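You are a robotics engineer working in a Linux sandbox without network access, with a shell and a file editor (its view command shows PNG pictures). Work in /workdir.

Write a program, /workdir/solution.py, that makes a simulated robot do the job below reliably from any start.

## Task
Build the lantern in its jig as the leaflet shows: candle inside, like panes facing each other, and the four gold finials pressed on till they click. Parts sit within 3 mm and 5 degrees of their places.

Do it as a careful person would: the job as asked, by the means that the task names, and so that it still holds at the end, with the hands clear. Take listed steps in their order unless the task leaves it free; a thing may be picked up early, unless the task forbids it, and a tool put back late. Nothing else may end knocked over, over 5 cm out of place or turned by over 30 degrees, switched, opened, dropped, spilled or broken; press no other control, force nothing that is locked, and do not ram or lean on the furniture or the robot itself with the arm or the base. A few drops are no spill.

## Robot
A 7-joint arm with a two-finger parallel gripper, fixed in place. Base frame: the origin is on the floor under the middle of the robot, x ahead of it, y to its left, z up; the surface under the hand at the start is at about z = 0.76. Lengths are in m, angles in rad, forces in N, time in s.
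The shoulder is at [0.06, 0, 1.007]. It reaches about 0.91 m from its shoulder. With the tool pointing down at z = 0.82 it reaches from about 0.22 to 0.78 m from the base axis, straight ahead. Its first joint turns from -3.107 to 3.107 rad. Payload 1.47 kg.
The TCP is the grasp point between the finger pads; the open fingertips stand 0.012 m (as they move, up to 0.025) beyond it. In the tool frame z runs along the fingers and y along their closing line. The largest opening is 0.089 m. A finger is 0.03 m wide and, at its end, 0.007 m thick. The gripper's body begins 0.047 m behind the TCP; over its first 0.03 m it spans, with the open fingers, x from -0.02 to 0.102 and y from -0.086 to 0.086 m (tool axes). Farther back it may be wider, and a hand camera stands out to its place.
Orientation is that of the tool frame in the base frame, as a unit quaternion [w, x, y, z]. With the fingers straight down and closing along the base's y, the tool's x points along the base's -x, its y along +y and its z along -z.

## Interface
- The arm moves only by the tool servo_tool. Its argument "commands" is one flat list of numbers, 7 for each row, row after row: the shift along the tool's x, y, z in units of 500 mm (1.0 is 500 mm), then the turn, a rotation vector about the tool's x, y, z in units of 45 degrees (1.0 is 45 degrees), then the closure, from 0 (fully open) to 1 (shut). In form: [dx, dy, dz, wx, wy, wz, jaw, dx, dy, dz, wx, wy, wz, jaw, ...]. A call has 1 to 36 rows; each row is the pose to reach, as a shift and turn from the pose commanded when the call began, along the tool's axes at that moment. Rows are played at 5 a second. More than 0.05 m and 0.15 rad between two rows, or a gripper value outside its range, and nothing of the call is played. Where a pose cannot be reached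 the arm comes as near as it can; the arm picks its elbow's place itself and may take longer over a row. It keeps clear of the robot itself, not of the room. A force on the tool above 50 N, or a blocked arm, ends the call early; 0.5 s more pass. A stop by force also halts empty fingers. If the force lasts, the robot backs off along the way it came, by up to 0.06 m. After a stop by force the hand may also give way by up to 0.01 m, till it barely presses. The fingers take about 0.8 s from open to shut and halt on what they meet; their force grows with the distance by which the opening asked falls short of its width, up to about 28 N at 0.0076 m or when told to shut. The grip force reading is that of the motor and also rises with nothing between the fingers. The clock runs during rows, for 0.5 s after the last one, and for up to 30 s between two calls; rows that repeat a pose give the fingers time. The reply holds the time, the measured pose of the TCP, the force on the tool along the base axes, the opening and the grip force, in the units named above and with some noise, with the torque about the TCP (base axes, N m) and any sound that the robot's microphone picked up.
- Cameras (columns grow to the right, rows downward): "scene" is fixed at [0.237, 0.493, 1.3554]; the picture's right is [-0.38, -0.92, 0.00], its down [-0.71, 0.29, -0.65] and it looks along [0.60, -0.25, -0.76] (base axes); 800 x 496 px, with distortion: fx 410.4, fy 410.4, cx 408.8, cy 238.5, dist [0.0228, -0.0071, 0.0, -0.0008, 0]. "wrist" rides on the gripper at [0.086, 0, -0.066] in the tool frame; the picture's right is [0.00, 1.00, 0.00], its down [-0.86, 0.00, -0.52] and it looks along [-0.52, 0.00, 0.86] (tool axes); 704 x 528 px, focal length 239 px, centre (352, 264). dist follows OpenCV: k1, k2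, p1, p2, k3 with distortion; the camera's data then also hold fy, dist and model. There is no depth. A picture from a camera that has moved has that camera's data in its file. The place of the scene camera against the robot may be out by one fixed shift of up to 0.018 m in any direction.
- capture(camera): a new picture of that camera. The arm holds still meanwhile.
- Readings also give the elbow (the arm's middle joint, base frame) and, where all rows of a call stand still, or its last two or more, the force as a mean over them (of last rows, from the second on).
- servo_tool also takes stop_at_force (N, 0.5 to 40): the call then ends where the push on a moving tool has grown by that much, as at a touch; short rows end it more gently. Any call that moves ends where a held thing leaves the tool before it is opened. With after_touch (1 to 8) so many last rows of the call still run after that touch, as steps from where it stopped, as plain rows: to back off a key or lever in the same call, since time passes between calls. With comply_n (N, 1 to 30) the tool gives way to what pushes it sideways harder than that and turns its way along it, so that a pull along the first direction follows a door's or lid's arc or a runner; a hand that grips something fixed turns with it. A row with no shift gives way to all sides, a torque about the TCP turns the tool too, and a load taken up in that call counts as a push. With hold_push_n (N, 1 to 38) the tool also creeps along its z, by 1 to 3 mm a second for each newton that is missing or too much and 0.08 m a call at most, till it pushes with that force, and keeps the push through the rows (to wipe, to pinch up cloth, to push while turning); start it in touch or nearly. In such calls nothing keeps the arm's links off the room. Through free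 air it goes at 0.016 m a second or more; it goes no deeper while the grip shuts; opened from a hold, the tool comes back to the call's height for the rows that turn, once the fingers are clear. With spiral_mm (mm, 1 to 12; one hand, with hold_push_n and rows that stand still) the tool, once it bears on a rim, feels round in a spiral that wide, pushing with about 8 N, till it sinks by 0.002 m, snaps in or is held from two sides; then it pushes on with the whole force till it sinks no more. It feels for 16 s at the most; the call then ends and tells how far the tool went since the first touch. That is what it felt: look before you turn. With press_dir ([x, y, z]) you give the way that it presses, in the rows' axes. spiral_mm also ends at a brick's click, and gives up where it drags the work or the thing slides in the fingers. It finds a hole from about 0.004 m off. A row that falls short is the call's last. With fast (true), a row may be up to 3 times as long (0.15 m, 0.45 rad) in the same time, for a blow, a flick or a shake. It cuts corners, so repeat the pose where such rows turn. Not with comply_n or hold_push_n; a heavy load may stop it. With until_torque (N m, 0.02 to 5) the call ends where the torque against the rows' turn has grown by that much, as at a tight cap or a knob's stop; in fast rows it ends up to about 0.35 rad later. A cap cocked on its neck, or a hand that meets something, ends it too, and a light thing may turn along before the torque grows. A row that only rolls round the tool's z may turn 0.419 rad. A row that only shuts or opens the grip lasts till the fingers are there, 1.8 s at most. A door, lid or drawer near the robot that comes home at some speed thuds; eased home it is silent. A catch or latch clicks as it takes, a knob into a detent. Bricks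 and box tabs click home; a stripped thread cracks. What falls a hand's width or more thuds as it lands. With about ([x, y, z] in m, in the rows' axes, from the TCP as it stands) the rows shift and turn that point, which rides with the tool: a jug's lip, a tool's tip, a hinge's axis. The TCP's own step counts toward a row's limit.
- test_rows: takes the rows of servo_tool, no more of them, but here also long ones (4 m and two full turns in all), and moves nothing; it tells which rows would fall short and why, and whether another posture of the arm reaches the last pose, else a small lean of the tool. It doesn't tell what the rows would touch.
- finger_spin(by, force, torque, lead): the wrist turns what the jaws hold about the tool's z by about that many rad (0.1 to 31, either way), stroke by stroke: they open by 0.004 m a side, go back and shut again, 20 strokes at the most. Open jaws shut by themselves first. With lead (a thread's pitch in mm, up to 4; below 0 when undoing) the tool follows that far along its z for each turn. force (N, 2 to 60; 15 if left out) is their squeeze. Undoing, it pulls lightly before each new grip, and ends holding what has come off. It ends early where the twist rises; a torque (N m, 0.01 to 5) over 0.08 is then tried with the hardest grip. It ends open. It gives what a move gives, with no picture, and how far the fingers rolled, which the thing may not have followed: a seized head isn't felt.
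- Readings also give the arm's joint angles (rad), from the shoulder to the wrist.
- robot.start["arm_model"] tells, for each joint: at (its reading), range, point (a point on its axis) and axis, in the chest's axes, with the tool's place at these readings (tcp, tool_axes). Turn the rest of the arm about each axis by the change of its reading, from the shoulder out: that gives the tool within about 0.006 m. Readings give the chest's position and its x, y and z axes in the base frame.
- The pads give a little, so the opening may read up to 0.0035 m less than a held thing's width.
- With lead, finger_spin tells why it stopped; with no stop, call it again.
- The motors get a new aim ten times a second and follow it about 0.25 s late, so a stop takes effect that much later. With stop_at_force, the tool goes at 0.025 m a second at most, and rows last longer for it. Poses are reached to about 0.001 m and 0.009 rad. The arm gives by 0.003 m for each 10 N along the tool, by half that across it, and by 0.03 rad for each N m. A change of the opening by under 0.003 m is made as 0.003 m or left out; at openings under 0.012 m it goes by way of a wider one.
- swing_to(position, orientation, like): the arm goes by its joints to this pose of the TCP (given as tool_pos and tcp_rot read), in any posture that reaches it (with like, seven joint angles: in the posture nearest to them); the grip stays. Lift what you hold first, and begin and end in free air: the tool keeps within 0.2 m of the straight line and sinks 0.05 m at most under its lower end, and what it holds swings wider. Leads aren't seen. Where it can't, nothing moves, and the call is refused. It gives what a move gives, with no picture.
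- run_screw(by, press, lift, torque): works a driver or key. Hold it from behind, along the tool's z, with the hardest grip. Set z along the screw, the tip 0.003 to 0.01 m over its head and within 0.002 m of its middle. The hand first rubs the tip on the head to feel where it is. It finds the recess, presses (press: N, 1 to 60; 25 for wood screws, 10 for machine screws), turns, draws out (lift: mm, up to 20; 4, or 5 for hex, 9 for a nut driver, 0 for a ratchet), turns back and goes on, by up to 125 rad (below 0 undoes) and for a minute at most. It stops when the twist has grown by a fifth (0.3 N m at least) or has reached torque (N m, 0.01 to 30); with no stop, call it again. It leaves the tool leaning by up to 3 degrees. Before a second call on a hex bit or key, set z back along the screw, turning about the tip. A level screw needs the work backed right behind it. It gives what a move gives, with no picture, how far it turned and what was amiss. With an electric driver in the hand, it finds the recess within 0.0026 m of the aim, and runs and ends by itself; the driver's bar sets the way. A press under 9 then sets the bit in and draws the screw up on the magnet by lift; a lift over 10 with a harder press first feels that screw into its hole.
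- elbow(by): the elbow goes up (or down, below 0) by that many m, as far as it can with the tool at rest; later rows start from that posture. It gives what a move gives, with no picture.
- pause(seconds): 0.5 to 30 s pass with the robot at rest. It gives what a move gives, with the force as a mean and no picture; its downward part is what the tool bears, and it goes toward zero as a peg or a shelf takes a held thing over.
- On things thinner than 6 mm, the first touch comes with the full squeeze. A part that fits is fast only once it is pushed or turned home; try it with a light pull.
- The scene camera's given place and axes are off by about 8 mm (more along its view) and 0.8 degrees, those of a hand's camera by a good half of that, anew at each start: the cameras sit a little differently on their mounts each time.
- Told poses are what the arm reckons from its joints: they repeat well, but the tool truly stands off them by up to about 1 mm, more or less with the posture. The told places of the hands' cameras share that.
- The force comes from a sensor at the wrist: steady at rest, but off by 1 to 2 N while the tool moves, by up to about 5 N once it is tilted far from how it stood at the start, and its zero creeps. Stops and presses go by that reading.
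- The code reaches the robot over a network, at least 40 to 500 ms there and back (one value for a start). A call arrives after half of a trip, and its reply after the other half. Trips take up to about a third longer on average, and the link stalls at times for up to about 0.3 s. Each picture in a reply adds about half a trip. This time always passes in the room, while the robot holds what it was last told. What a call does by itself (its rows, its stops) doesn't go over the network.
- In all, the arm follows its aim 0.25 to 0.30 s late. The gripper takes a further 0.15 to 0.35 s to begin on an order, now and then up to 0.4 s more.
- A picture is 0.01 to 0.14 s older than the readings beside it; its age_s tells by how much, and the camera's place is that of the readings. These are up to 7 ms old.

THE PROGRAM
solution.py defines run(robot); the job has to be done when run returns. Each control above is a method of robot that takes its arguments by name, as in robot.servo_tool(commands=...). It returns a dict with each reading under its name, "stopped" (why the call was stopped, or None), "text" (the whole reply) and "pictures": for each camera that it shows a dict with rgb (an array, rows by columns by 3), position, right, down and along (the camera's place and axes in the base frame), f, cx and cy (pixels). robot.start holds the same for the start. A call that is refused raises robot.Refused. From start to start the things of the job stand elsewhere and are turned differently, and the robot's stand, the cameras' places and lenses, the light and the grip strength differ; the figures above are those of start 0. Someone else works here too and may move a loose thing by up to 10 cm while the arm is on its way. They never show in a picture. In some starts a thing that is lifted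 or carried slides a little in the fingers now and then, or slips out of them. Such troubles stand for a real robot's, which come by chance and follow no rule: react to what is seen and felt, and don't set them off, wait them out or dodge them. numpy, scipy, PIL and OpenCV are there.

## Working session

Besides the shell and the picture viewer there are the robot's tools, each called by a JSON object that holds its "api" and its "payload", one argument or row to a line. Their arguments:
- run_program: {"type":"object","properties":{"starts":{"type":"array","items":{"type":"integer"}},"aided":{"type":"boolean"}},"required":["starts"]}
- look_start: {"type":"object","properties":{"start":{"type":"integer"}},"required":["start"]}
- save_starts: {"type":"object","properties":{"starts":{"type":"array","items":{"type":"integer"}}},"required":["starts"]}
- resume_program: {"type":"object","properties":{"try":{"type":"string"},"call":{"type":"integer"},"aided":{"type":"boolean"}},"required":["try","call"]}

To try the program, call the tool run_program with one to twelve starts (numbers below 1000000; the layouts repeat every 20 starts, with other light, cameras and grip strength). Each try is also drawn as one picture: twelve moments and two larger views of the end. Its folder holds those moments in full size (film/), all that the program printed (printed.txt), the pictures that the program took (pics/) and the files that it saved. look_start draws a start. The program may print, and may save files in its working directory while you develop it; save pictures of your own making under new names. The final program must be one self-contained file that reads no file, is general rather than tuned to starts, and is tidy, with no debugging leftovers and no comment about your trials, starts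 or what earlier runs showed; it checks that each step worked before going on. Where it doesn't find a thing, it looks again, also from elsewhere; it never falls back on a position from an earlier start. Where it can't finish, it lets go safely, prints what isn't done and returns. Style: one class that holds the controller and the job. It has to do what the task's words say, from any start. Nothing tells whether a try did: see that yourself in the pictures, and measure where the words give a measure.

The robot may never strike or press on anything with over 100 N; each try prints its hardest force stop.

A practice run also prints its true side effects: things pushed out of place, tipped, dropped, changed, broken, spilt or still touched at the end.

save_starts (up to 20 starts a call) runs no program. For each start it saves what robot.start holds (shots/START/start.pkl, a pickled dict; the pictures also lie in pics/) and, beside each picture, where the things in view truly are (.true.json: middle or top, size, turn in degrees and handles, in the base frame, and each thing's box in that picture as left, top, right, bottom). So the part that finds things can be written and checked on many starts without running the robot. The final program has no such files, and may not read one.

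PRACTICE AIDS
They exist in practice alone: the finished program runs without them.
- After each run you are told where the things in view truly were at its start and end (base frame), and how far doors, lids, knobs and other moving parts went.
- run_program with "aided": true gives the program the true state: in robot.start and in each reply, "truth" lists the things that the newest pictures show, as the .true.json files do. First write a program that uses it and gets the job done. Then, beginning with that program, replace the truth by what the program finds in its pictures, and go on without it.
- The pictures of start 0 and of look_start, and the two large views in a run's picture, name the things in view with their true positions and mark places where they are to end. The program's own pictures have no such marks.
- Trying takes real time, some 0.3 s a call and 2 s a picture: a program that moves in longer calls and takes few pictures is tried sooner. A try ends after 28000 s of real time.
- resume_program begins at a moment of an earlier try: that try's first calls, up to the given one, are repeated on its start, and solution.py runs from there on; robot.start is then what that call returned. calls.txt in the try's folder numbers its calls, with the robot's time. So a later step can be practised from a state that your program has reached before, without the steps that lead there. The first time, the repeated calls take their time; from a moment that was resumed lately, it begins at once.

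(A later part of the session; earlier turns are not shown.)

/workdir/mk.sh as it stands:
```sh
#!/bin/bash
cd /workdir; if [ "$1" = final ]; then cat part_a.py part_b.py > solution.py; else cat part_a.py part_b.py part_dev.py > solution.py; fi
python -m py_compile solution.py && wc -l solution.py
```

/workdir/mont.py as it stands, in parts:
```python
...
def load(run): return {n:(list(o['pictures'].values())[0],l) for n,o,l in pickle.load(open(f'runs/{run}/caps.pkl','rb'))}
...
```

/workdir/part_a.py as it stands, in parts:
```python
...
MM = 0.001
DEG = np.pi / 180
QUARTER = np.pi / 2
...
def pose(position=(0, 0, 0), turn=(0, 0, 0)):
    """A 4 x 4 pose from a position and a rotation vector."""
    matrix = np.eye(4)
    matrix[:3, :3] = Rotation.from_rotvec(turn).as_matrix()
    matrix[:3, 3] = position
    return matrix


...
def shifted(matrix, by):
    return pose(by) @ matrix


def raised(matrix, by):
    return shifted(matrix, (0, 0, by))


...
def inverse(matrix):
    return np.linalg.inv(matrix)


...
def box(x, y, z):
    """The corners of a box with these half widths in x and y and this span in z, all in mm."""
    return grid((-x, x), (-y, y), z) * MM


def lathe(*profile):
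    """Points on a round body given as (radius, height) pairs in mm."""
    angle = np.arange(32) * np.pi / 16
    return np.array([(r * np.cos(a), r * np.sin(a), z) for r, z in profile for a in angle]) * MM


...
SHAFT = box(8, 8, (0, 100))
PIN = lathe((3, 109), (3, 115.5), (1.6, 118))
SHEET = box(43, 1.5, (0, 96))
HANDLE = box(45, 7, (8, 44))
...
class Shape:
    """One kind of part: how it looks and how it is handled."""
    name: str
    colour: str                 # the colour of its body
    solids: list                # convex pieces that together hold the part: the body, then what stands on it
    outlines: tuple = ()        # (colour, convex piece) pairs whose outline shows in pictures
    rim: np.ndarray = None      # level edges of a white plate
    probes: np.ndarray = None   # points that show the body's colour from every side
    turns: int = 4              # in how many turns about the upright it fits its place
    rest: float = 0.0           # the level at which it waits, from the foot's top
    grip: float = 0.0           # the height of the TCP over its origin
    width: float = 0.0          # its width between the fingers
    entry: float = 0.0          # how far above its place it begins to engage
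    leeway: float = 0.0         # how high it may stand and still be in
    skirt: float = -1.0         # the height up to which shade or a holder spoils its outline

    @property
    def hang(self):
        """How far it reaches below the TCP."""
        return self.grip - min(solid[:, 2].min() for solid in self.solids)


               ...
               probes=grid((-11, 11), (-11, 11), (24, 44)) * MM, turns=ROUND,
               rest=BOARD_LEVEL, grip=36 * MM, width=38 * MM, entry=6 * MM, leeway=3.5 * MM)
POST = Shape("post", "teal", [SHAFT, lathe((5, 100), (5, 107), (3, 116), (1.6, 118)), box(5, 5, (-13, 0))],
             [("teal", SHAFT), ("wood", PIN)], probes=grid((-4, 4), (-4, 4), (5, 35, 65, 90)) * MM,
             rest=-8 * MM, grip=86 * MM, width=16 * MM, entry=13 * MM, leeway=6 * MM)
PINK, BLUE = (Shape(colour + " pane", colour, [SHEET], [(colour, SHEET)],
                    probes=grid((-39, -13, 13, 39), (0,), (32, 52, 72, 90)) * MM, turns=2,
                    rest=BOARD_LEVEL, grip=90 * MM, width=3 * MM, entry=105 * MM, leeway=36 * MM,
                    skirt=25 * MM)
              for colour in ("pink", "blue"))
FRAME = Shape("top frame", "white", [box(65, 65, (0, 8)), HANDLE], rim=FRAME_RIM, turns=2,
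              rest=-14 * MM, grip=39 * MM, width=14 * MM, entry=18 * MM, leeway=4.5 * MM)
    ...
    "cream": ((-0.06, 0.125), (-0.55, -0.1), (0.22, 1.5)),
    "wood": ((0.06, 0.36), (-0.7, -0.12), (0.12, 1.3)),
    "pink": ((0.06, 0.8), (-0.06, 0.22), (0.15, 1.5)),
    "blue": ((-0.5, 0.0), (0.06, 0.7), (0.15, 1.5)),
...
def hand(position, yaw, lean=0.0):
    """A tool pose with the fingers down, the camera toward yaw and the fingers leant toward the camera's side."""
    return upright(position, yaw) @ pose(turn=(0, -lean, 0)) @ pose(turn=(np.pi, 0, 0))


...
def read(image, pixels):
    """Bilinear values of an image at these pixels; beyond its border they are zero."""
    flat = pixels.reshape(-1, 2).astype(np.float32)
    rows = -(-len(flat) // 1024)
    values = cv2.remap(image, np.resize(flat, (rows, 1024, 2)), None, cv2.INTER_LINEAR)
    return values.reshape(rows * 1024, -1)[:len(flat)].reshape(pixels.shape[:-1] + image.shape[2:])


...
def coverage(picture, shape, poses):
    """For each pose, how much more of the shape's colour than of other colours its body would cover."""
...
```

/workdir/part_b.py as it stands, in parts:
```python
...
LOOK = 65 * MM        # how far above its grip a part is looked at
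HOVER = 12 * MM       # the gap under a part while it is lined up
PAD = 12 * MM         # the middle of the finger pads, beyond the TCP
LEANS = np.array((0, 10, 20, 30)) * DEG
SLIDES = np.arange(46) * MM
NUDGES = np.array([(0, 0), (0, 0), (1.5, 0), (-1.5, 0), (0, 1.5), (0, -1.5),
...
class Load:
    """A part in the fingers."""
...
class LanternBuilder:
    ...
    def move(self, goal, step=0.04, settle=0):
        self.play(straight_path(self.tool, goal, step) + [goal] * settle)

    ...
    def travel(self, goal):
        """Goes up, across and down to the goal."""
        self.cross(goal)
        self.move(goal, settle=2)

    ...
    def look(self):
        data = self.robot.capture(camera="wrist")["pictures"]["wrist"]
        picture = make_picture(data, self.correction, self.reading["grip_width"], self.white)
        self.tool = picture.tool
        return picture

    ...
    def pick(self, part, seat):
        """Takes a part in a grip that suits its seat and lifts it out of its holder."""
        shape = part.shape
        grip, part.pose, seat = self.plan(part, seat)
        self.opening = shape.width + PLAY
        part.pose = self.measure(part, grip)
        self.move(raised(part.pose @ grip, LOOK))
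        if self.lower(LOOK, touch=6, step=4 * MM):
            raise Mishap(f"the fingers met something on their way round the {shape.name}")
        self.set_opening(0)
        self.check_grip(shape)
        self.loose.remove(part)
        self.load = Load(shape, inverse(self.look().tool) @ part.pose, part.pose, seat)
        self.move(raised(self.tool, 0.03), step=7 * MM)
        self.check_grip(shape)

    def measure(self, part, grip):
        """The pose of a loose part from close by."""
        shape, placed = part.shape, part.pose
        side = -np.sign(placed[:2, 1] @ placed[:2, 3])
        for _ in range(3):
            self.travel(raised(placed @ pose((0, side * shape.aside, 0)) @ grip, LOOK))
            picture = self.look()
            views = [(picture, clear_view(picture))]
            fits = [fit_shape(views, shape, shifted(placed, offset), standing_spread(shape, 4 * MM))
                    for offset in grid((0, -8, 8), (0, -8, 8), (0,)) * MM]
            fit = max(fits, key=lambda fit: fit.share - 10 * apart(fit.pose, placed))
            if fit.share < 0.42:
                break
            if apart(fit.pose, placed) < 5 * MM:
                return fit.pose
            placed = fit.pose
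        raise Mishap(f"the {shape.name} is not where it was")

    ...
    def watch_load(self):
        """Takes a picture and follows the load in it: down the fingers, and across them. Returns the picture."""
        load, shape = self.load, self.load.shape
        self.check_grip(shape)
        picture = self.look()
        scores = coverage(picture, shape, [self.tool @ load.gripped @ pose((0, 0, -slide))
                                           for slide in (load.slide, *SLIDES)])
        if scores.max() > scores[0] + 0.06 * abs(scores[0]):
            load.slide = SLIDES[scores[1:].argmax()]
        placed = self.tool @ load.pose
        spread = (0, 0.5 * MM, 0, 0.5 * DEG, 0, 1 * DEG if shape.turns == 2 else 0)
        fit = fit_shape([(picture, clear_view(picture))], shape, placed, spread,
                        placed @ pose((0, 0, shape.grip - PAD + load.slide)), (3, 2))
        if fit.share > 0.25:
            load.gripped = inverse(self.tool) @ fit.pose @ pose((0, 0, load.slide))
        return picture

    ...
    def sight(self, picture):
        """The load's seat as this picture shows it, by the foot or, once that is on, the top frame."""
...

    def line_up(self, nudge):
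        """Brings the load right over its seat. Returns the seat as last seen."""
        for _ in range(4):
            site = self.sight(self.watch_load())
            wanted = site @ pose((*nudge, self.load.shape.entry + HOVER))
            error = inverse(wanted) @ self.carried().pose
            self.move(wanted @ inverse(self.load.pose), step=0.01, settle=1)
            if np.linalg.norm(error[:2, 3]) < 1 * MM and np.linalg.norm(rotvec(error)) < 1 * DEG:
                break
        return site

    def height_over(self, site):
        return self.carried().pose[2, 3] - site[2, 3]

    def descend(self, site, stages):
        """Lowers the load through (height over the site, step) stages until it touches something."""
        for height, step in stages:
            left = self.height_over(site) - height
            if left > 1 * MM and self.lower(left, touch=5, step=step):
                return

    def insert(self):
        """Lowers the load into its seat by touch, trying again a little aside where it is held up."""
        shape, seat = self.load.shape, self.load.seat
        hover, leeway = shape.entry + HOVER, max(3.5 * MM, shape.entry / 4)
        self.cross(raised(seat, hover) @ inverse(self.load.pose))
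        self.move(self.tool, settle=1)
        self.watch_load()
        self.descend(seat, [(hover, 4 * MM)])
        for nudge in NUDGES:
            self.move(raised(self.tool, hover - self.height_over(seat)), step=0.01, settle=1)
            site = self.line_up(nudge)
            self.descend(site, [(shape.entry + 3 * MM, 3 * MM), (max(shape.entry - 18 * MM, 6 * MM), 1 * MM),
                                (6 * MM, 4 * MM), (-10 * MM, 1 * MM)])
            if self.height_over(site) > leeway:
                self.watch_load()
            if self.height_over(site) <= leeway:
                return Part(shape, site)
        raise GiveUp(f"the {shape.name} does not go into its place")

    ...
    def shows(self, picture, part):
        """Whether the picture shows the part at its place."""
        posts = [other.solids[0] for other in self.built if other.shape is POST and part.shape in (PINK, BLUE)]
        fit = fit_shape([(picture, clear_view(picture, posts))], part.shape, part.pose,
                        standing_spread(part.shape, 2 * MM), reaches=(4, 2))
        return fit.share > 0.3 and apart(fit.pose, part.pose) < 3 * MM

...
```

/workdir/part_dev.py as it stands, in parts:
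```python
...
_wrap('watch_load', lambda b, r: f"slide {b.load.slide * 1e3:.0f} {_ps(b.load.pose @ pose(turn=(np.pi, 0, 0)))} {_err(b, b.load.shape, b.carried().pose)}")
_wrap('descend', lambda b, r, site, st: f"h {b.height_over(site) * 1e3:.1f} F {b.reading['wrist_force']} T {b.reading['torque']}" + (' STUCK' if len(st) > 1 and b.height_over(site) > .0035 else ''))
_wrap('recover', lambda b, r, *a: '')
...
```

View /workdir/v/a.png

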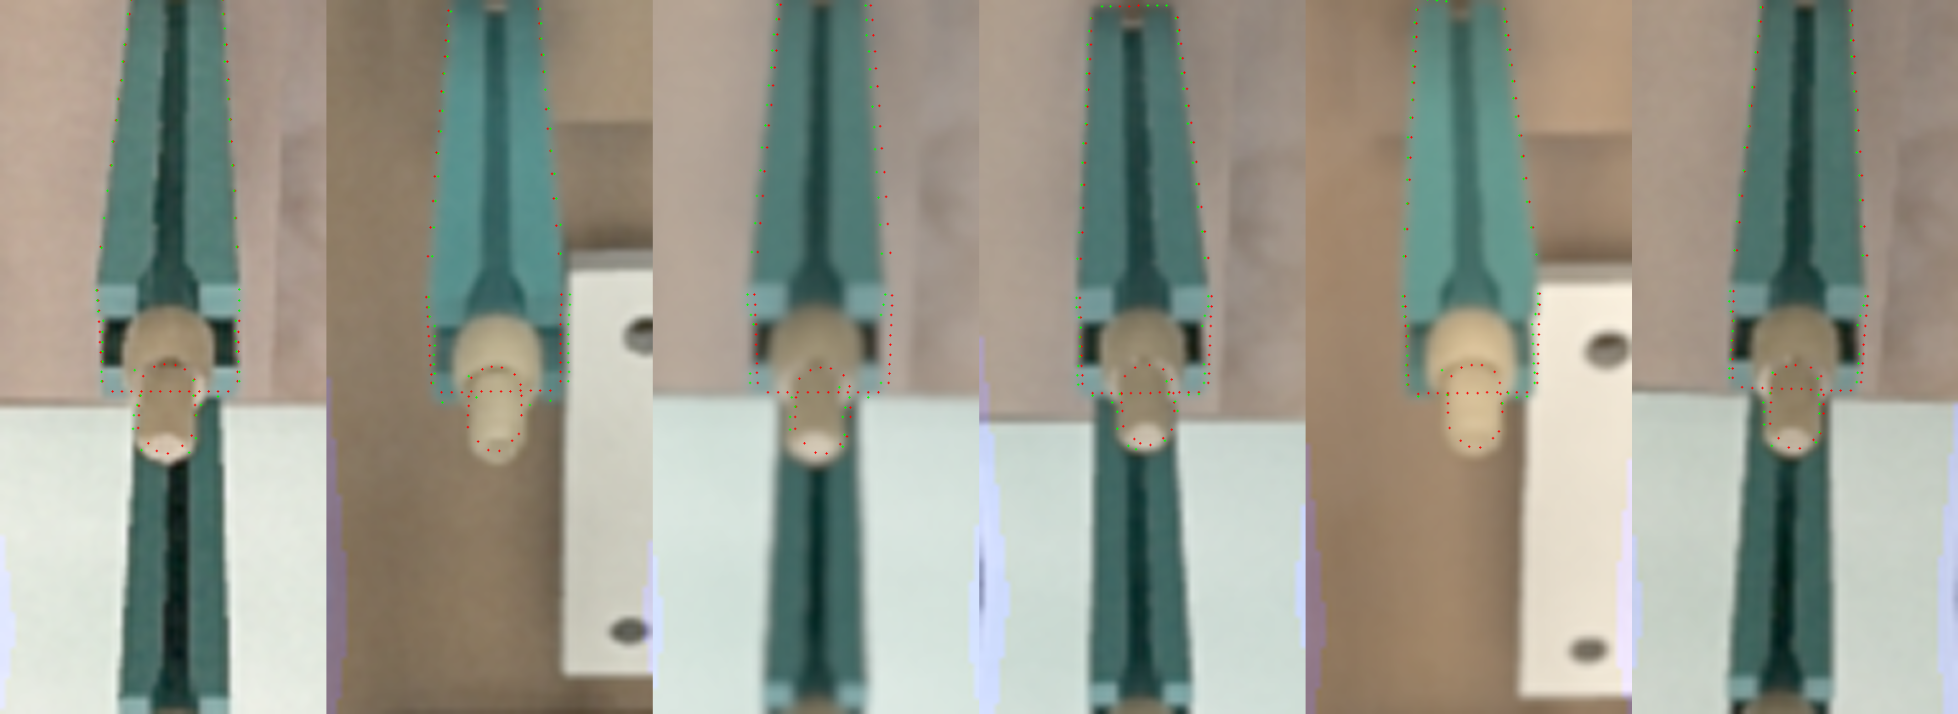

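```bash
cd /workdir && python - <<'EOF'
s=open('part_a.py').read()
def rep(a,b):
    global s
    assert s.count(a)==1,a
    s=s.replace(a,b)
rep("PIN = lathe((3, 109), (3, 115.5), (1.6, 118))\n","PIN = lathe((5, 100), (5, 107), (3, 116), (1.6, 118))\nTENON = box(5, 5, (-13, 0))\n")
rep('''[SHAFT, lathe((5, 100), (5, 107), (3, 116), (1.6, 118)), box(5, 5, (-13, 0))],
             [("teal", SHAFT), ("wood", PIN)], probes''','''[SHAFT, PIN, TENON], [("teal", SHAFT)],
             probes''')
rep('''    "wood": ((0.06, 0.36), (-0.7, -0.12), (0.12, 1.3)),\n''','')
rep("entry=6 * MM, leeway=3.5 * MM)","entry=6 * MM, leeway=3.5 * MM, skirt=5 * MM)")
rep('''entry=105 * MM, leeway=36 * MM,
                    skirt=25 * MM)''','''entry=100 * MM, leeway=36 * MM,
                    hover=35 * MM, skirt=40 * MM)''')
rep('''    skirt: float''','''    hover: float = 12 * MM      # the gap under it while it is lined up
    skirt: float''')
rep('''FRAME = Shape(''','''PANES = PINK, BLUE
FRAME = Shape(''')
open('part_a.py','w').write(s)
s=open('part_b.py').read()
rep("HOVER = 12 * MM       # the gap under a part while it is lined up\n","")
rep("SLIDES = np.arange(46) * MM","SLIDES = np.arange(40) * MM")
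rep('''        self.move(raised(part.pose @ grip, LOOK))
''','''        self.move(raised(part.pose @ grip, LOOK), settle=1)
''')
rep('''        self.load = Load(shape, inverse(self.look().tool) @ part.pose, part.pose, seat)
''','''        off_centre = (inverse(self.look().tool) @ part.pose - inverse(grip))[:3, 3]
        self.load = Load(shape, shifted(inverse(grip), off_centre * (1, 0, 1)), part.pose, seat)
''')
rep('''        side = -np.sign(placed[:2, 1] @ placed[:2, 3])
        for _ in range(3):
            self.travel(raised(placed @ pose((0, side * shape.aside, 0)) @ grip, LOOK))
''','''        if shape in PANES:      # seen face-on
            outward = np.sign(placed[:2, 1] @ placed[:2, 3])
            grip = hand((0, -outward * 15 * MM, shape.grip), outward * QUARTER, 10 * DEG)
        for _ in range(3):
            self.travel(raised(placed @ grip, LOOK))
''')
rep('''        scores = coverage(picture, shape, [self.tool @ load.gripped @ pose((0, 0, -slide))
                                           for slide in (load.slide, *SLIDES)])
        if scores.max() > scores[0] + 0.06 * abs(scores[0]):
            load.slide = SLIDES[scores[1:].argmax()]
''','''        if shape not in PANES:  # a pane is seen edge-on, so its slide is left to touch
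            poses = [self.tool @ load.gripped @ pose((0, 0, -slide)) for slide in SLIDES]
            load.slide = SLIDES[coverage(picture, shape, poses).argmax()]
''')
rep('''            site = self.sight(self.watch_load())
            wanted = site @ pose((*nudge, self.load.shape.entry + HOVER))
''','''            site = self.sight(self.watch_load())
            wanted = site @ pose((*nudge, height))
''')
rep("def line_up(self, nudge):","def line_up(self, nudge, height):")
rep('"""Brings the load right over its seat. Returns','"""Brings the load to this height right over its seat. Returns')
rep('''        hover, leeway = shape.entry + HOVER, max(3.5 * MM, shape.entry / 4)
''','''        hover = shape.entry + shape.hover
''')
rep('''            site = self.line_up(nudge)
            self.descend(site, [(shape.entry + 3 * MM, 3 * MM), (max(shape.entry - 18 * MM, 6 * MM), 1 * MM),
                                (6 * MM, 4 * MM), (-10 * MM, 1 * MM)])
            if self.height_over(site) > leeway:
                self.watch_load()
            if self.height_over(site) <= leeway:
''','''            site = self.line_up(nudge, hover)
            rush = [(shape.entry - 12 * MM, 1 * MM), (12 * MM, 3 * MM)] if shape in PANES else []
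            self.descend(site, rush + [(-10 * MM, 1 * MM)])
            if self.height_over(site) > shape.leeway:
                self.watch_load()
            if self.height_over(site) <= shape.leeway:
''')
rep("part.shape in (PINK, BLUE)]","part.shape in PANES]")
open('part_b.py','w').write(s)
s=open('part_dev.py').read()
rep("len(st) > 1 and b.height_over(site) > .0035","st[-1][0] < 0 and b.height_over(site) > .0035")
open('part_dev.py','w').write(s)
EOF
./mk.sh; grep -n "def play" -A20 part_b.py | head -24
```

```text
1026 solution.py
71:    def play(self, path, touch=None):
72-        """Runs the tool through these poses. Tells whether it met the force `touch` on the way."""
73-        options = {"stop_at_force": touch} if touch else {}
74-        while path:
75-            count = 36 if abs(heading(path[-1]) - heading(self.tool)) < 3 else 20
76-            rows, path = path[:count], path[count:]
77-            steps = [inverse(self.tool) @ row for row in rows]
78-            commands = [np.r_[step[:3, 3] / 0.5, rotvec(step) / (45 * DEG), 1 - self.opening / FULL_OPENING]
79-                        for step in steps]
80-            self.reading = self.robot.servo_tool(commands=np.ravel(commands).tolist(), **options)
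81-            self.clicks += any(sound in str(self.reading.get("heard")) for sound in ("snap", "click"))
82-            self.tool, stop = rows[-1], self.reading["stopped"]
83-            if stop and "as was asked" in stop:
84-                self.tool = at_height(self.tool, self.reading["tool_pos"][2])
85-                return True
86-            if stop or apart(self.tool, told_pose(self.reading)) > 0.025:
87-                self.tool = told_pose(self.reading)
88-                raise Mishap(stop or "the arm fell short")
89-        return False
90-
91-    def move(self, goal, step=0.04, settle=0):
```

{"api": "run_program", "payload": {
  "starts": [22,27,28,29,31,32,34,35,36,37,38,39],
  "aided": true
}}

```text
start 22: the program ran to its end; ended at 729 s after 402 calls; force stops 0; side effects: none; picture: runs/012_start22/film.png
truly, at the start (base frame, m): battery candle middle [0.395, 0.095, 0.832], turned -90.0 degrees; grooved post middle [0.435, 0.285, 0.866], turned -90.0 degrees; grooved post middle [0.435, 0.215, 0.866], turned -90.0 degrees; grooved post middle [0.51, 0.285, 0.866], turned -90.0 degrees; grooved post middle [0.51, 0.215, 0.866], turned -90.0 degrees; pink lantern pane middle [0.55, -0.255, 0.848], turned -90.0 degrees; blue lantern pane middle [0.55, -0.375, 0.848], turned -90.0 degrees; blue lantern pane middle [0.49, -0.255, 0.848], turned -90.0 degrees; pink lantern pane middle [0.49, -0.375, 0.848], turned -90.0 degrees; lantern top frame middle [0.515, 0.095, 0.83], turned -90.0 degrees; gilt finial middle [0.42, -0.22, 0.818], turned -90.0 degrees; gilt finial middle [0.42, -0.282, 0.818], turned -90.0 degrees; gilt finial middle [0.42, -0.344, 0.818], turned -90.0 degrees; gilt finial middle [0.42, -0.406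, 0.818], turned -90.0 degrees; lantern foot middle [0.47, -0.08, 0.811], turned -90.0 degrees; lantern work board middle [0.47, -0.08, 0.792], turned -90.0 degrees
truly, at the end (base frame, m): battery candle middle [0.47, -0.08, 0.848], turned -90.0 degrees; grooved post middle [0.519, -0.032, 0.874], turned 0.0 degrees; grooved post middle [0.423, -0.032, 0.874], turned 0.0 degrees; blue lantern pane middle [0.471, -0.128, 0.87], turned -180.0 degrees; blue lantern pane middle [0.471, -0.032, 0.87], turned 0.0 degrees; pink lantern pane middle [0.422, -0.08, 0.87], turned 90.0 degrees; lantern top frame middle [0.471, -0.08, 0.944], turned 90.0 degrees; gilt finial middle [0.519, -0.032, 0.941], turned -90.0 degrees; gilt finial middle [0.519, -0.128, 0.941], turned -88.0 degrees; gilt finial middle [0.423, -0.032, 0.941], turned -90.0 degrees; gilt finial middle [0.423, -0.128, 0.941], turned -90.0 degrees; lantern foot middle [0.47, -0.08, 0.811], turned -90.0 degrees; lantern work board middle [0.47, -0.08, 0.792], turned -90.0 degrees; sponge middle [0.75, -0.055, 0.776]; felt block middle [0.725, 0.055, 0.774], turned -55.0 degrees
truly, parts that move: drying box door turns from 0 (shut) to 110 (open) degrees: 0 at the start, 0 to 0 on the way, 0 at the end; drying box knob turns from -35 (shut) to 35 (open) degrees: -35 at the start, -35 to -35 on the way, -35 at the end
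The lantern is built.
calls 402 t 728.6 real 889

start 27: the program ran to its end; ended at 770 s after 409 calls; force stops 0; side effects: none; picture: runs/012_start27/film.png
truly, at the start (base frame, m): battery candle middle [0.345, 0.245, 0.832], turned -90.0 degrees; grooved post middle [0.385, 0.435, 0.866], turned -90.0 degrees; grooved post middle [0.385, 0.365, 0.866], turned -90.0 degrees; grooved post middle [0.46, 0.435, 0.866], turned -90.0 degrees; grooved post middle [0.46, 0.365, 0.866], turned -90.0 degrees; pink lantern pane middle [0.5, -0.105, 0.848], turned -90.0 degrees; blue lantern pane middle [0.5, -0.225, 0.848], turned -90.0 degrees; blue lantern pane middle [0.44, -0.105, 0.848], turned -90.0 degrees; pink lantern pane middle [0.44, -0.225, 0.848], turned -90.0 degrees; lantern top frame middle [0.465, 0.245, 0.83], turned -90.0 degrees; gilt finial middle [0.37, -0.07, 0.818], turned -90.0 degrees; gilt finial middle [0.37, -0.132, 0.818], turned -90.0 degrees; gilt finial middle [0.37, -0.194, 0.818], turned -90.0 degrees; gilt finial middle [0.37, -0.256, 0.818], turned -90.0 degrees; lantern foot middle [0.42, 0.07, 0.811], turned -90.0 degrees; lantern work board middle [0.42, 0.07, 0.792], turned -90.0 degrees
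truly, at the end (base frame, m): battery candle middle [0.42, 0.07, 0.848], turned -89.0 degrees; grooved post middle [0.468, 0.021, 0.874], turned -90.0 degrees; grooved post middle [0.468, 0.118, 0.874], turned 0.0 degrees; grooved post middle [0.372, 0.022, 0.874], turned -90.0 degrees; grooved post middle [0.372, 0.118, 0.874], turned 1.0 degrees; pink lantern pane middle [0.372, 0.07, 0.87], turned 90.0 degrees; blue lantern pane middle [0.421, 0.022, 0.87], turned 0.0 degrees; blue lantern pane middle [0.421, 0.118, 0.87], turned 0.0 degrees; lantern top frame middle [0.42, 0.07, 0.944], turned -90.0 degrees; gilt finial middle [0.468, 0.118, 0.941], turned -90.0 degrees; gilt finial middle [0.468, 0.021, 0.941], turned -90.0 degrees; gilt finial middle [0.372, 0.118, 0.941], turned -90.0 degrees; gilt finial middle [0.372, 0.022, 0.941], turned -90.0 degrees; lantern foot middle [0.42, 0.07, 0.811], turned -90.0 degrees; lantern work board middle [0.42, 0.07, 0.792], turned -90.0 degrees; sponge middle [0.7, 0.095, 0.776]
truly, parts that move: drying box door turns from 0 (shut) to 110 (open) degrees: 0 at the start, 0 to 0 on the way, 0 at the end; drying box knob turns from -35 (shut) to 35 (open) degrees: -35 at the start, -35 to -35 on the way, -35 at the end
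Trying again: the candle is not where it was.
The lantern is built.
calls 409 t 769.8 real 926

start 28: the program ran to its end; ended at 741 s after 402 calls; force stops 0; side effects: none; picture: runs/012_start28/film.png
truly, at the start (base frame, m): battery candle middle [0.445, 0.295, 0.832], turned -90.0 degrees; grooved post middle [0.485, 0.485, 0.866], turned -90.0 degrees; grooved post middle [0.485, 0.415, 0.866], turned -90.0 degrees; grooved post middle [0.56, 0.485, 0.866], turned -90.0 degrees; grooved post middle [0.56, 0.415, 0.866], turned -90.0 degrees; pink lantern pane middle [0.6, -0.055, 0.848], turned -90.0 degrees; blue lantern pane middle [0.6, -0.175, 0.848], turned -90.0 degrees; blue lantern pane middle [0.54, -0.055, 0.848], turned -90.0 degrees; pink lantern pane middle [0.54, -0.175, 0.848], turned -90.0 degrees; lantern top frame middle [0.565, 0.295, 0.83], turned -90.0 degrees; gilt finial middle [0.47, -0.02, 0.818], turned -90.0 degrees; gilt finial middle [0.47, -0.082, 0.818], turned -90.0 degrees; gilt finial middle [0.47, -0.144, 0.818], turned -90.0 degrees; gilt finial middle [0.47, -0.206, 0.818], turned -90.0 degrees; lantern foot middle [0.52, 0.12, 0.811], turned -90.0 degrees; lantern work board middle [0.52, 0.12, 0.792], turned -90.0 degrees
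truly, at the end (base frame, m): battery candle middle [0.519, 0.121, 0.848], turned -90.0 degrees; grooved post middle [0.569, 0.073, 0.875], turned -90.0 degrees; grooved post middle [0.568, 0.169, 0.874], turned 0.0 degrees; grooved post middle [0.472, 0.072, 0.875], turned -89.0 degrees; grooved post middle [0.472, 0.168, 0.874], turned -180.0 degrees; pink lantern pane middle [0.473, 0.121, 0.87], turned 90.0 degrees; blue lantern pane middle [0.521, 0.073, 0.87], turned -180.0 degrees; blue lantern pane middle [0.521, 0.169, 0.87], turned 0.0 degrees; pink lantern pane middle [0.568, 0.121, 0.87], turned -90.0 degrees; lantern top frame middle [0.52, 0.121, 0.944], turned -90.0 degrees; gilt finial middle [0.568, 0.169, 0.941], turned -90.0 degrees; gilt finial middle [0.569, 0.073, 0.941], turned -90.0 degrees; gilt finial middle [0.472, 0.168, 0.941], turned -90.0 degrees; gilt finial middle [0.472, 0.072, 0.941], turned -90.0 degrees; lantern foot middle [0.52, 0.12, 0.811], turned -90.0 degrees; lantern work board middle [0.52, 0.12, 0.792], turned -90.0 degrees
truly, parts that move: drying box door turns from 0 (shut) to 110 (open) degrees: 0 at the start, 0 to 0 on the way, 0 at the end; drying box knob turns from -35 (shut) to 35 (open) degrees: -35 at the start, -35 to -35 on the way, -35 at the end
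The lantern is built.
calls 402 t 740.8 real 872

start 29: the program ran to its end; ended at 829 s after 399 calls; force stops 0; side effects: none; picture: runs/012_start29/film.png
truly, at the start (base frame, m): battery candle middle [0.345, 0.195, 0.832], turned -90.0 degrees; grooved post middle [0.385, 0.385, 0.866], turned -90.0 degrees; grooved post middle [0.385, 0.315, 0.866], turned -90.0 degrees; grooved post middle [0.46, 0.385, 0.866], turned -90.0 degrees; grooved post middle [0.46, 0.315, 0.866], turned -90.0 degrees; pink lantern pane middle [0.5, -0.155, 0.848], turned -90.0 degrees; blue lantern pane middle [0.5, -0.275, 0.848], turned -90.0 degrees; blue lantern pane middle [0.44, -0.155, 0.848], turned -90.0 degrees; pink lantern pane middle [0.44, -0.275, 0.848], turned -90.0 degrees; lantern top frame middle [0.465, 0.195, 0.83], turned -90.0 degrees; gilt finial middle [0.37, -0.12, 0.818], turned -90.0 degrees; gilt finial middle [0.37, -0.182, 0.818], turned -90.0 degrees; gilt finial middle [0.37, -0.244, 0.818], turned -90.0 degrees; gilt finial middle [0.37, -0.306, 0.818], turned -90.0 degrees; drying box door middle [0.751, -0.226, 0.887], turned to 0.0 degrees (shut 0.0, open 110.0); drying box plug middle [0.67, -0.598, 0.92], turned 180.0 degrees
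truly, at the end (base frame, m): battery candle middle [0.42, 0.02, 0.848], turned -90.0 degrees; grooved post middle [0.469, -0.028, 0.874], turned -90.0 degrees; grooved post middle [0.469, 0.068, 0.874], turned 0.0 degrees; grooved post middle [0.373, -0.028, 0.874], turned -90.0 degrees; grooved post middle [0.373, 0.068, 0.874], turned 0.0 degrees; pink lantern pane middle [0.373, 0.02, 0.87], turned 90.0 degrees; blue lantern pane middle [0.421, -0.028, 0.87], turned 0.0 degrees; blue lantern pane middle [0.421, 0.068, 0.87], turned 0.0 degrees; pink lantern pane middle [0.469, 0.02, 0.87], turned -90.0 degrees; lantern top frame middle [0.421, 0.02, 0.944], turned -90.0 degrees; gilt finial middle [0.469, 0.068, 0.941], turned -90.0 degrees; gilt finial middle [0.469, -0.028, 0.941], turned -90.0 degrees; gilt finial middle [0.373, 0.068, 0.941], turned -89.0 degrees; gilt finial middle [0.373, -0.028, 0.941], turned -90.0 degrees; lantern foot middle [0.42, 0.02, 0.811], turned -90.0 degrees; lantern work board middle [0.42, 0.02, 0.792], turned -90.0 degrees
truly, parts that move: drying box door turns from 0 (shut) to 110 (open) degrees: 0 at the start, 0 to 0 on the way, 0 at the end; drying box knob turns from -35 (shut) to 35 (open) degrees: -35 at the start, -35 to -35 on the way, -35 at the end
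The lantern is built.
calls 399 t 829.3 real 942

start 31: the program ran to its end; ended at 819 s after 387 calls; force stops 0; side effects: none; picture: runs/012_start31/film.png
truly, at the start (base frame, m): battery candle middle [0.395, 0.145, 0.832], turned -90.0 degrees; grooved post middle [0.435, 0.335, 0.866], turned -90.0 degrees; grooved post middle [0.435, 0.265, 0.866], turned -90.0 degrees; grooved post middle [0.51, 0.335, 0.866], turned -90.0 degrees; grooved post middle [0.51, 0.265, 0.866], turned -90.0 degrees; pink lantern pane middle [0.55, -0.205, 0.848], turned -90.0 degrees; blue lantern pane middle [0.55, -0.325, 0.848], turned -90.0 degrees; blue lantern pane middle [0.49, -0.205, 0.848], turned -90.0 degrees; pink lantern pane middle [0.49, -0.325, 0.848], turned -90.0 degrees; lantern top frame middle [0.515, 0.145, 0.83], turned -90.0 degrees; gilt finial middle [0.42, -0.17, 0.818], turned -90.0 degrees; gilt finial middle [0.42, -0.232, 0.818], turned -90.0 degrees; gilt finial middle [0.42, -0.294, 0.818], turned -90.0 degrees; gilt finial middle [0.42, -0.356, 0.818], turned -90.0 degrees; lantern foot middle [0.47, -0.03, 0.811], turned -90.0 degrees; lantern work board middle [0.47, -0.03, 0.792], turned -90.0 degrees
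truly, at the end (base frame, m): battery candle middle [0.47, -0.031, 0.848], turned -90.0 degrees; grooved post middle [0.519, -0.078, 0.874], turned -90.0 degrees; grooved post middle [0.423, -0.078, 0.874], turned -90.0 degrees; grooved post middle [0.423, 0.018, 0.874], turned 0.0 degrees; blue lantern pane middle [0.471, -0.078, 0.87], turned 180.0 degrees; blue lantern pane middle [0.471, 0.018, 0.87], turned 0.0 degrees; pink lantern pane middle [0.423, -0.03, 0.87], turned -90.0 degrees; lantern top frame middle [0.47, -0.03, 0.944], turned -90.0 degrees; gilt finial middle [0.519, 0.018, 0.941], turned -89.0 degrees; gilt finial middle [0.519, -0.078, 0.941], turned -90.0 degrees; gilt finial middle [0.423, 0.018, 0.941], turned -90.0 degrees; gilt finial middle [0.423, -0.078, 0.941], turned -90.0 degrees; lantern foot middle [0.47, -0.03, 0.811], turned -90.0 degrees; lantern work board middle [0.47, -0.03, 0.792], turned -90.0 degrees; sponge middle [0.75, -0.005, 0.776]; felt block middle [0.725, 0.105, 0.774], turned -55.0 degrees
truly, parts that move: drying box door turns from 0 (shut) to 110 (open) degrees: 0 at the start, 0 to 0 on the way, 0 at the end; drying box knob turns from -35 (shut) to 35 (open) degrees: -35 at the start, -35 to -35 on the way, -35 at the end
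The lantern is built.
calls 387 t 818.4 real 966

start 32: the program ran to its end; ended at 729 s after 397 calls; force stops 0; side effects: none; picture: runs/012_start32/film.png
truly, at the start (base frame, m): battery candle middle [0.395, 0.195, 0.832], turned -90.0 degrees; grooved post middle [0.435, 0.385, 0.866], turned -90.0 degrees; grooved post middle [0.435, 0.315, 0.866], turned -90.0 degrees; grooved post middle [0.51, 0.385, 0.866], turned -90.0 degrees; grooved post middle [0.51, 0.315, 0.866], turned -90.0 degrees; pink lantern pane middle [0.55, -0.155, 0.848], turned -90.0 degrees; blue lantern pane middle [0.55, -0.275, 0.848], turned -90.0 degrees; blue lantern pane middle [0.49, -0.155, 0.848], turned -90.0 degrees; pink lantern pane middle [0.49, -0.275, 0.848], turned -90.0 degrees; lantern top frame middle [0.515, 0.195, 0.83], turned -90.0 degrees; gilt finial middle [0.42, -0.12, 0.818], turned -90.0 degrees; gilt finial middle [0.42, -0.182, 0.818], turned -90.0 degrees; gilt finial middle [0.42, -0.244, 0.818], turned -90.0 degrees; gilt finial middle [0.42, -0.306, 0.818], turned -90.0 degrees; lantern foot middle [0.47, 0.02, 0.811], turned -90.0 degrees; lantern work board middle [0.47, 0.02, 0.792], turned -90.0 degrees
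truly, at the end (base frame, m): battery candle middle [0.47, 0.019, 0.848], turned -90.0 degrees; grooved post middle [0.519, 0.068, 0.874], turned -180.0 degrees; grooved post middle [0.422, -0.028, 0.874], turned -89.0 degrees; grooved post middle [0.422, 0.068, 0.874], turned -1.0 degrees; pink lantern pane middle [0.422, 0.02, 0.87], turned -90.0 degrees; blue lantern pane middle [0.471, -0.028, 0.87], turned 0.0 degrees; blue lantern pane middle [0.471, 0.068, 0.87], turned 0.0 degrees; lantern top frame middle [0.47, 0.02, 0.944], turned 90.0 degrees; gilt finial middle [0.519, 0.068, 0.941], turned -87.0 degrees; gilt finial middle [0.519, -0.028, 0.941], turned -91.0 degrees; gilt finial middle [0.422, 0.068, 0.941], turned -91.0 degrees; gilt finial middle [0.422, -0.028, 0.941], turned -91.0 degrees; lantern foot middle [0.47, 0.02, 0.811], turned -90.0 degrees; lantern work board middle [0.47, 0.02, 0.792], turned -90.0 degrees; sponge middle [0.75, 0.045, 0.776]; felt block middle [0.725, 0.155, 0.774], turned -55.0 degrees
truly, parts that move: drying box door turns from 0 (shut) to 110 (open) degrees: 0 at the start, 0 to 0 on the way, 0 at the end; drying box knob turns from -35 (shut) to 35 (open) degrees: -35 at the start, -35 to -35 on the way, -35 at the end
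The lantern is built.
calls 397 t 729.0 real 853

start 34: the program ran to its end; ended at 732 s after 395 calls; force stops 0; side effects: none; picture: runs/012_start34/film.png
truly, at the start (base frame, m): battery candle middle [0.445, 0.245, 0.832], turned -90.0 degrees; grooved post middle [0.485, 0.435, 0.866], turned -90.0 degrees; grooved post middle [0.485, 0.365, 0.866], turned -90.0 degrees; grooved post middle [0.56, 0.435, 0.866], turned -90.0 degrees; grooved post middle [0.56, 0.365, 0.866], turned -90.0 degrees; pink lantern pane middle [0.6, -0.105, 0.848], turned -90.0 degrees; blue lantern pane middle [0.6, -0.225, 0.848], turned -90.0 degrees; blue lantern pane middle [0.54, -0.105, 0.848], turned -90.0 degrees; pink lantern pane middle [0.54, -0.225, 0.848], turned -90.0 degrees; lantern top frame middle [0.565, 0.245, 0.83], turned -90.0 degrees; gilt finial middle [0.47, -0.07, 0.818], turned -90.0 degrees; gilt finial middle [0.47, -0.132, 0.818], turned -90.0 degrees; gilt finial middle [0.47, -0.194, 0.818], turned -90.0 degrees; gilt finial middle [0.47, -0.256, 0.818], turned -90.0 degrees; lantern foot middle [0.52, 0.07, 0.811], turned -90.0 degrees; lantern work board middle [0.52, 0.07, 0.792], turned -90.0 degrees
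truly, at the end (base frame, m): battery candle middle [0.519, 0.07, 0.848], turned -90.0 degrees; grooved post middle [0.569, 0.022, 0.874], turned -90.0 degrees; grooved post middle [0.568, 0.118, 0.874], turned -180.0 degrees; grooved post middle [0.472, 0.022, 0.874], turned -90.0 degrees; grooved post middle [0.472, 0.118, 0.874], turned -2.0 degrees; pink lantern pane middle [0.472, 0.07, 0.87], turned 90.0 degrees; blue lantern pane middle [0.521, 0.022, 0.87], turned 0.0 degrees; blue lantern pane middle [0.521, 0.118, 0.87], turned 0.0 degrees; lantern top frame middle [0.521, 0.07, 0.944], turned -90.0 degrees; gilt finial middle [0.568, 0.118, 0.941], turned -90.0 degrees; gilt finial middle [0.569, 0.022, 0.941], turned -90.0 degrees; gilt finial middle [0.472, 0.118, 0.941], turned -91.0 degrees; gilt finial middle [0.472, 0.022, 0.941], turned -91.0 degrees; lantern foot middle [0.52, 0.07, 0.811], turned -90.0 degrees; lantern work board middle [0.52, 0.07, 0.792], turned -90.0 degrees; sponge middle [0.8, 0.095, 0.776]
truly, parts that move: drying box door turns from 0 (shut) to 110 (open) degrees: 0 at the start, 0 to 0 on the way, 0 at the end; drying box knob turns from -35 (shut) to 35 (open) degrees: -35 at the start, -35 to -35 on the way, -35 at the end
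The lantern is built.
calls 395 t 731.8 real 894

start 35: the program ran to its end; ended at 353 s after 196 calls; force stops 0; side effects: none; picture: runs/012_start35/film.png
truly, at the start (base frame, m): battery candle middle [0.495, 0.195, 0.832], turned -90.0 degrees; grooved post middle [0.535, 0.385, 0.866], turned -90.0 degrees; grooved post middle [0.535, 0.315, 0.866], turned -90.0 degrees; grooved post middle [0.61, 0.385, 0.866], turned -90.0 degrees; grooved post middle [0.61, 0.315, 0.866], turned -90.0 degrees; pink lantern pane middle [0.65, -0.155, 0.848], turned -90.0 degrees; blue lantern pane middle [0.65, -0.275, 0.848], turned -90.0 degrees; blue lantern pane middle [0.59, -0.155, 0.848], turned -90.0 degrees; pink lantern pane middle [0.59, -0.275, 0.848], turned -90.0 degrees; lantern top frame middle [0.615, 0.195, 0.83], turned -90.0 degrees; gilt finial middle [0.52, -0.12, 0.818], turned -90.0 degrees; gilt finial middle [0.52, -0.182, 0.818], turned -90.0 degrees; gilt finial middle [0.52, -0.244, 0.818], turned -90.0 degrees; gilt finial middle [0.52, -0.306, 0.818], turned -90.0 degrees; lantern foot middle [0.57, 0.02, 0.811], turned -90.0 degrees; lantern work board middle [0.57, 0.02, 0.792], turned -90.0 degrees
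truly, at the end (base frame, m): battery candle middle [0.569, 0.02, 0.848], turned -90.0 degrees; grooved post middle [0.617, -0.028, 0.874], turned -90.0 degrees; grooved post middle [0.618, 0.068, 0.874], turned 180.0 degrees; grooved post middle [0.522, -0.028, 0.874], turned -90.0 degrees; grooved post middle [0.522, 0.068, 0.874], turned 0.0 degrees; pink lantern pane middle [0.651, -0.155, 0.848], turned -90.0 degrees; blue lantern pane middle [0.65, -0.275, 0.848], turned -90.0 degrees; blue lantern pane middle [0.588, -0.154, 0.848], turned -90.0 degrees; pink lantern pane middle [0.61, -0.148, 0.898], turned -169.0 degrees; lantern top frame middle [0.615, 0.195, 0.83], turned -90.0 degrees; gilt finial middle [0.52, -0.12, 0.818], turned -90.0 degrees; gilt finial middle [0.52, -0.182, 0.818], turned -90.0 degrees; gilt finial middle [0.52, -0.244, 0.818], turned -90.0 degrees; gilt finial middle [0.52, -0.306, 0.818], turned -90.0 degrees
truly, parts that move: drying box door turns from 0 (shut) to 110 (open) degrees: 0 at the start, 0 to 0 on the way, 0 at the end
Trying again: stopped in row 15: the held thing left the tool; the commanded pose is now the measured one.
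Stopped: no pink pane is to be found. Not done: pink pane, blue pane, blue pane, pink pane, top frame, finial, finial, finial, finial.
calls 196 t 352.6 real 339

start 36: the program ran to its end; ended at 717 s after 398 calls; force stops 0; side effects: none; picture: runs/012_start36/film.png
truly, at the start (base frame, m): battery candle middle [0.395, 0.145, 0.832], turned -90.0 degrees; grooved post middle [0.435, 0.335, 0.866], turned -90.0 degrees; grooved post middle [0.435, 0.265, 0.866], turned -90.0 degrees; grooved post middle [0.51, 0.335, 0.866], turned -90.0 degrees; grooved post middle [0.51, 0.265, 0.866], turned -90.0 degrees; pink lantern pane middle [0.55, -0.205, 0.848], turned -90.0 degrees; blue lantern pane middle [0.55, -0.325, 0.848], turned -90.0 degrees; blue lantern pane middle [0.49, -0.205, 0.848], turned -90.0 degrees; pink lantern pane middle [0.49, -0.325, 0.848], turned -90.0 degrees; lantern top frame middle [0.515, 0.145, 0.83], turned -90.0 degrees; gilt finial middle [0.42, -0.17, 0.818], turned -90.0 degrees; gilt finial middle [0.42, -0.232, 0.818], turned -90.0 degrees; gilt finial middle [0.42, -0.294, 0.818], turned -90.0 degrees; gilt finial middle [0.42, -0.356, 0.818], turned -90.0 degrees; lantern foot middle [0.47, -0.03, 0.811], turned -90.0 degrees; lantern work board middle [0.47, -0.03, 0.792], turned -90.0 degrees
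truly, at the end (base frame, m): battery candle middle [0.471, -0.03, 0.848], turned -90.0 degrees; grooved post middle [0.519, -0.078, 0.874], turned -90.0 degrees; grooved post middle [0.519, 0.018, 0.874], turned 0.0 degrees; grooved post middle [0.422, -0.078, 0.874], turned -91.0 degrees; grooved post middle [0.423, 0.018, 0.874], turned 0.0 degrees; blue lantern pane middle [0.471, -0.078, 0.87], turned 180.0 degrees; blue lantern pane middle [0.471, 0.019, 0.87], turned 0.0 degrees; pink lantern pane middle [0.423, -0.03, 0.87], turned -90.0 degrees; lantern top frame middle [0.47, -0.03, 0.944], turned -90.0 degrees; gilt finial middle [0.519, 0.018, 0.941], turned -91.0 degrees; gilt finial middle [0.519, -0.078, 0.941], turned -90.0 degrees; gilt finial middle [0.423, 0.018, 0.941], turned -90.0 degrees; gilt finial middle [0.423, -0.078, 0.941], turned -87.0 degrees; lantern foot middle [0.47, -0.03, 0.811], turned -90.0 degrees; lantern work board middle [0.47, -0.03, 0.792], turned -90.0 degrees; sponge middle [0.75, -0.005, 0.776]
truly, parts that move: drying box door turns from 0 (shut) to 110 (open) degrees: 0 at the start, 0 to 0 on the way, 0 at the end; drying box knob turns from -35 (shut) to 35 (open) degrees: -35 at the start, -35 to -35 on the way, -35 at the end
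The lantern is built.
calls 398 t 716.7 real 841

start 37: the program ran to its end; ended at 781 s after 394 calls; force stops 0; side effects: none; picture: runs/012_start37/film.png
truly, at the start (base frame, m): battery candle middle [0.345, 0.095, 0.832], turned -90.0 degrees; grooved post middle [0.385, 0.285, 0.866], turned -90.0 degrees; grooved post middle [0.385, 0.215, 0.866], turned -90.0 degrees; grooved post middle [0.46, 0.285, 0.866], turned -90.0 degrees; grooved post middle [0.46, 0.215, 0.866], turned -90.0 degrees; pink lantern pane middle [0.5, -0.255, 0.848], turned -90.0 degrees; blue lantern pane middle [0.5, -0.375, 0.848], turned -90.0 degrees; blue lantern pane middle [0.44, -0.255, 0.848], turned -90.0 degrees; pink lantern pane middle [0.44, -0.375, 0.848], turned -90.0 degrees; lantern top frame middle [0.465, 0.095, 0.83], turned -90.0 degrees; gilt finial middle [0.37, -0.22, 0.818], turned -90.0 degrees; gilt finial middle [0.37, -0.282, 0.818], turned -90.0 degrees; gilt finial middle [0.37, -0.344, 0.818], turned -90.0 degrees; gilt finial middle [0.37, -0.406, 0.818], turned -90.0 degrees; lantern foot middle [0.42, -0.08, 0.811], turned -90.0 degrees; lantern work board middle [0.42, -0.08, 0.792], turned -90.0 degrees
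truly, at the end (base frame, m): battery candle middle [0.42, -0.081, 0.848], turned -91.0 degrees; grooved post middle [0.469, -0.033, 0.874], turned -179.0 degrees; grooved post middle [0.373, -0.128, 0.875], turned -91.0 degrees; grooved post middle [0.373, -0.032, 0.874], turned 0.0 degrees; blue lantern pane middle [0.421, -0.129, 0.87], turned 180.0 degrees; blue lantern pane middle [0.421, -0.033, 0.87], turned 0.0 degrees; pink lantern pane middle [0.373, -0.08, 0.87], turned -90.0 degrees; lantern top frame middle [0.42, -0.08, 0.944], turned -90.0 degrees; gilt finial middle [0.469, -0.033, 0.941], turned -91.0 degrees; gilt finial middle [0.469, -0.129, 0.941], turned -90.0 degrees; gilt finial middle [0.373, -0.032, 0.941], turned -90.0 degrees; gilt finial middle [0.373, -0.128, 0.941], turned -91.0 degrees; lantern foot middle [0.42, -0.08, 0.811], turned -90.0 degrees; lantern work board middle [0.42, -0.08, 0.792], turned -90.0 degrees; sponge middle [0.7, -0.055, 0.776]; felt block middle [0.675, 0.055, 0.774], turned -55.0 degrees
truly, parts that move: drying box door turns from 0 (shut) to 110 (open) degrees: 0 at the start, 0 to 0 on the way, 0 at the end; drying box knob turns from -35 (shut) to 35 (open) degrees: -35 at the start, -35 to -35 on the way, -35 at the end
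The lantern is built.
calls 394 t 780.5 real 909

start 38: the program ran to its end; ended at 727 s after 394 calls; force stops 0; side effects: none; picture: runs/012_start38/film.png
truly, at the start (base frame, m): battery candle middle [0.445, 0.245, 0.832], turned -90.0 degrees; grooved post middle [0.485, 0.435, 0.866], turned -90.0 degrees; grooved post middle [0.485, 0.365, 0.866], turned -90.0 degrees; grooved post middle [0.56, 0.435, 0.866], turned -90.0 degrees; grooved post middle [0.56, 0.365, 0.866], turned -90.0 degrees; pink lantern pane middle [0.6, -0.105, 0.848], turned -90.0 degrees; blue lantern pane middle [0.6, -0.225, 0.848], turned -90.0 degrees; blue lantern pane middle [0.54, -0.105, 0.848], turned -90.0 degrees; pink lantern pane middle [0.54, -0.225, 0.848], turned -90.0 degrees; lantern top frame middle [0.565, 0.245, 0.83], turned -90.0 degrees; gilt finial middle [0.47, -0.07, 0.818], turned -90.0 degrees; gilt finial middle [0.47, -0.132, 0.818], turned -90.0 degrees; gilt finial middle [0.47, -0.194, 0.818], turned -90.0 degrees; gilt finial middle [0.47, -0.256, 0.818], turned -90.0 degrees; lantern foot middle [0.52, 0.07, 0.811], turned -90.0 degrees; lantern work board middle [0.52, 0.07, 0.792], turned -90.0 degrees
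truly, at the end (base frame, m): battery candle middle [0.52, 0.07, 0.848], turned -90.0 degrees; grooved post middle [0.569, 0.022, 0.874], turned -91.0 degrees; grooved post middle [0.569, 0.118, 0.874], turned 0.0 degrees; grooved post middle [0.473, 0.022, 0.874], turned -91.0 degrees; grooved post middle [0.473, 0.118, 0.874], turned 0.0 degrees; pink lantern pane middle [0.472, 0.071, 0.87], turned 90.0 degrees; blue lantern pane middle [0.521, 0.023, 0.87], turned -180.0 degrees; blue lantern pane middle [0.521, 0.118, 0.87], turned 0.0 degrees; pink lantern pane middle [0.569, 0.071, 0.87], turned -90.0 degrees; lantern top frame middle [0.52, 0.071, 0.944], turned -90.0 degrees; gilt finial middle [0.569, 0.118, 0.941], turned -90.0 degrees; gilt finial middle [0.569, 0.022, 0.941], turned -89.0 degrees; gilt finial middle [0.473, 0.118, 0.941], turned -90.0 degrees; gilt finial middle [0.473, 0.023, 0.941], turned -90.0 degrees; lantern foot middle [0.52, 0.07, 0.811], turned -90.0 degrees; lantern work board middle [0.52, 0.07, 0.792], turned -90.0 degrees
truly, parts that move: drying box door turns from 0 (shut) to 110 (open) degrees: 0 at the start, 0 to 0 on the way, 0 at the end; drying box knob turns from -35 (shut) to 35 (open) degrees: -35 at the start, -35 to -35 on the way, -35 at the end
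The lantern is built.
calls 394 t 727.1 real 857

start 39: the program ran to its end; ended at 868 s after 392 calls; force stops 0; side effects: none; picture: runs/012_start39/film.png
truly, at the start (base frame, m): battery candle middle [0.395, 0.145, 0.832], turned -90.0 degrees; grooved post middle [0.435, 0.335, 0.866], turned -90.0 degrees; grooved post middle [0.435, 0.265, 0.866], turned -90.0 degrees; grooved post middle [0.51, 0.335, 0.866], turned -90.0 degrees; grooved post middle [0.51, 0.265, 0.866], turned -90.0 degrees; pink lantern pane middle [0.55, -0.205, 0.848], turned -90.0 degrees; blue lantern pane middle [0.55, -0.325, 0.848], turned -90.0 degrees; blue lantern pane middle [0.49, -0.205, 0.848], turned -90.0 degrees; pink lantern pane middle [0.49, -0.325, 0.848], turned -90.0 degrees; lantern top frame middle [0.515, 0.145, 0.83], turned -90.0 degrees; gilt finial middle [0.42, -0.17, 0.818], turned -90.0 degrees; gilt finial middle [0.42, -0.232, 0.818], turned -90.0 degrees; gilt finial middle [0.42, -0.294, 0.818], turned -90.0 degrees; gilt finial middle [0.42, -0.356, 0.818], turned -90.0 degrees; lantern foot middle [0.47, -0.03, 0.811], turned -90.0 degrees; lantern work board middle [0.47, -0.03, 0.792], turned -90.0 degrees
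truly, at the end (base frame, m): battery candle middle [0.469, -0.03, 0.848], turned -97.0 degrees; grooved post middle [0.518, 0.018, 0.874], turned -179.0 degrees; grooved post middle [0.422, 0.018, 0.874], turned 0.0 degrees; blue lantern pane middle [0.471, -0.079, 0.87], turned 0.0 degrees; blue lantern pane middle [0.471, 0.017, 0.87], turned 0.0 degrees; pink lantern pane middle [0.422, -0.03, 0.87], turned -90.0 degrees; lantern top frame middle [0.47, -0.03, 0.944], turned 90.0 degrees; gilt finial middle [0.518, 0.018, 0.941], turned -90.0 degrees; gilt finial middle [0.519, -0.078, 0.941], turned -90.0 degrees; gilt finial middle [0.422, 0.018, 0.941], turned -90.0 degrees; gilt finial middle [0.422, -0.079, 0.941], turned -90.0 degrees; lantern foot middle [0.47, -0.03, 0.811], turned -90.0 degrees; lantern work board middle [0.47, -0.03, 0.792], turned -90.0 degrees; sponge middle [0.75, -0.005, 0.776]
truly, parts that move: drying box door turns from 0 (shut) to 110 (open) degrees: 0 at the start, 0 to 0 on the way, 0 at the end; drying box knob turns from -35 (shut) to 35 (open) degrees: -35 at the start, -35 to -35 on the way, -35 at the end
The lantern is built.
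calls 392 t 868.3 real 958
```

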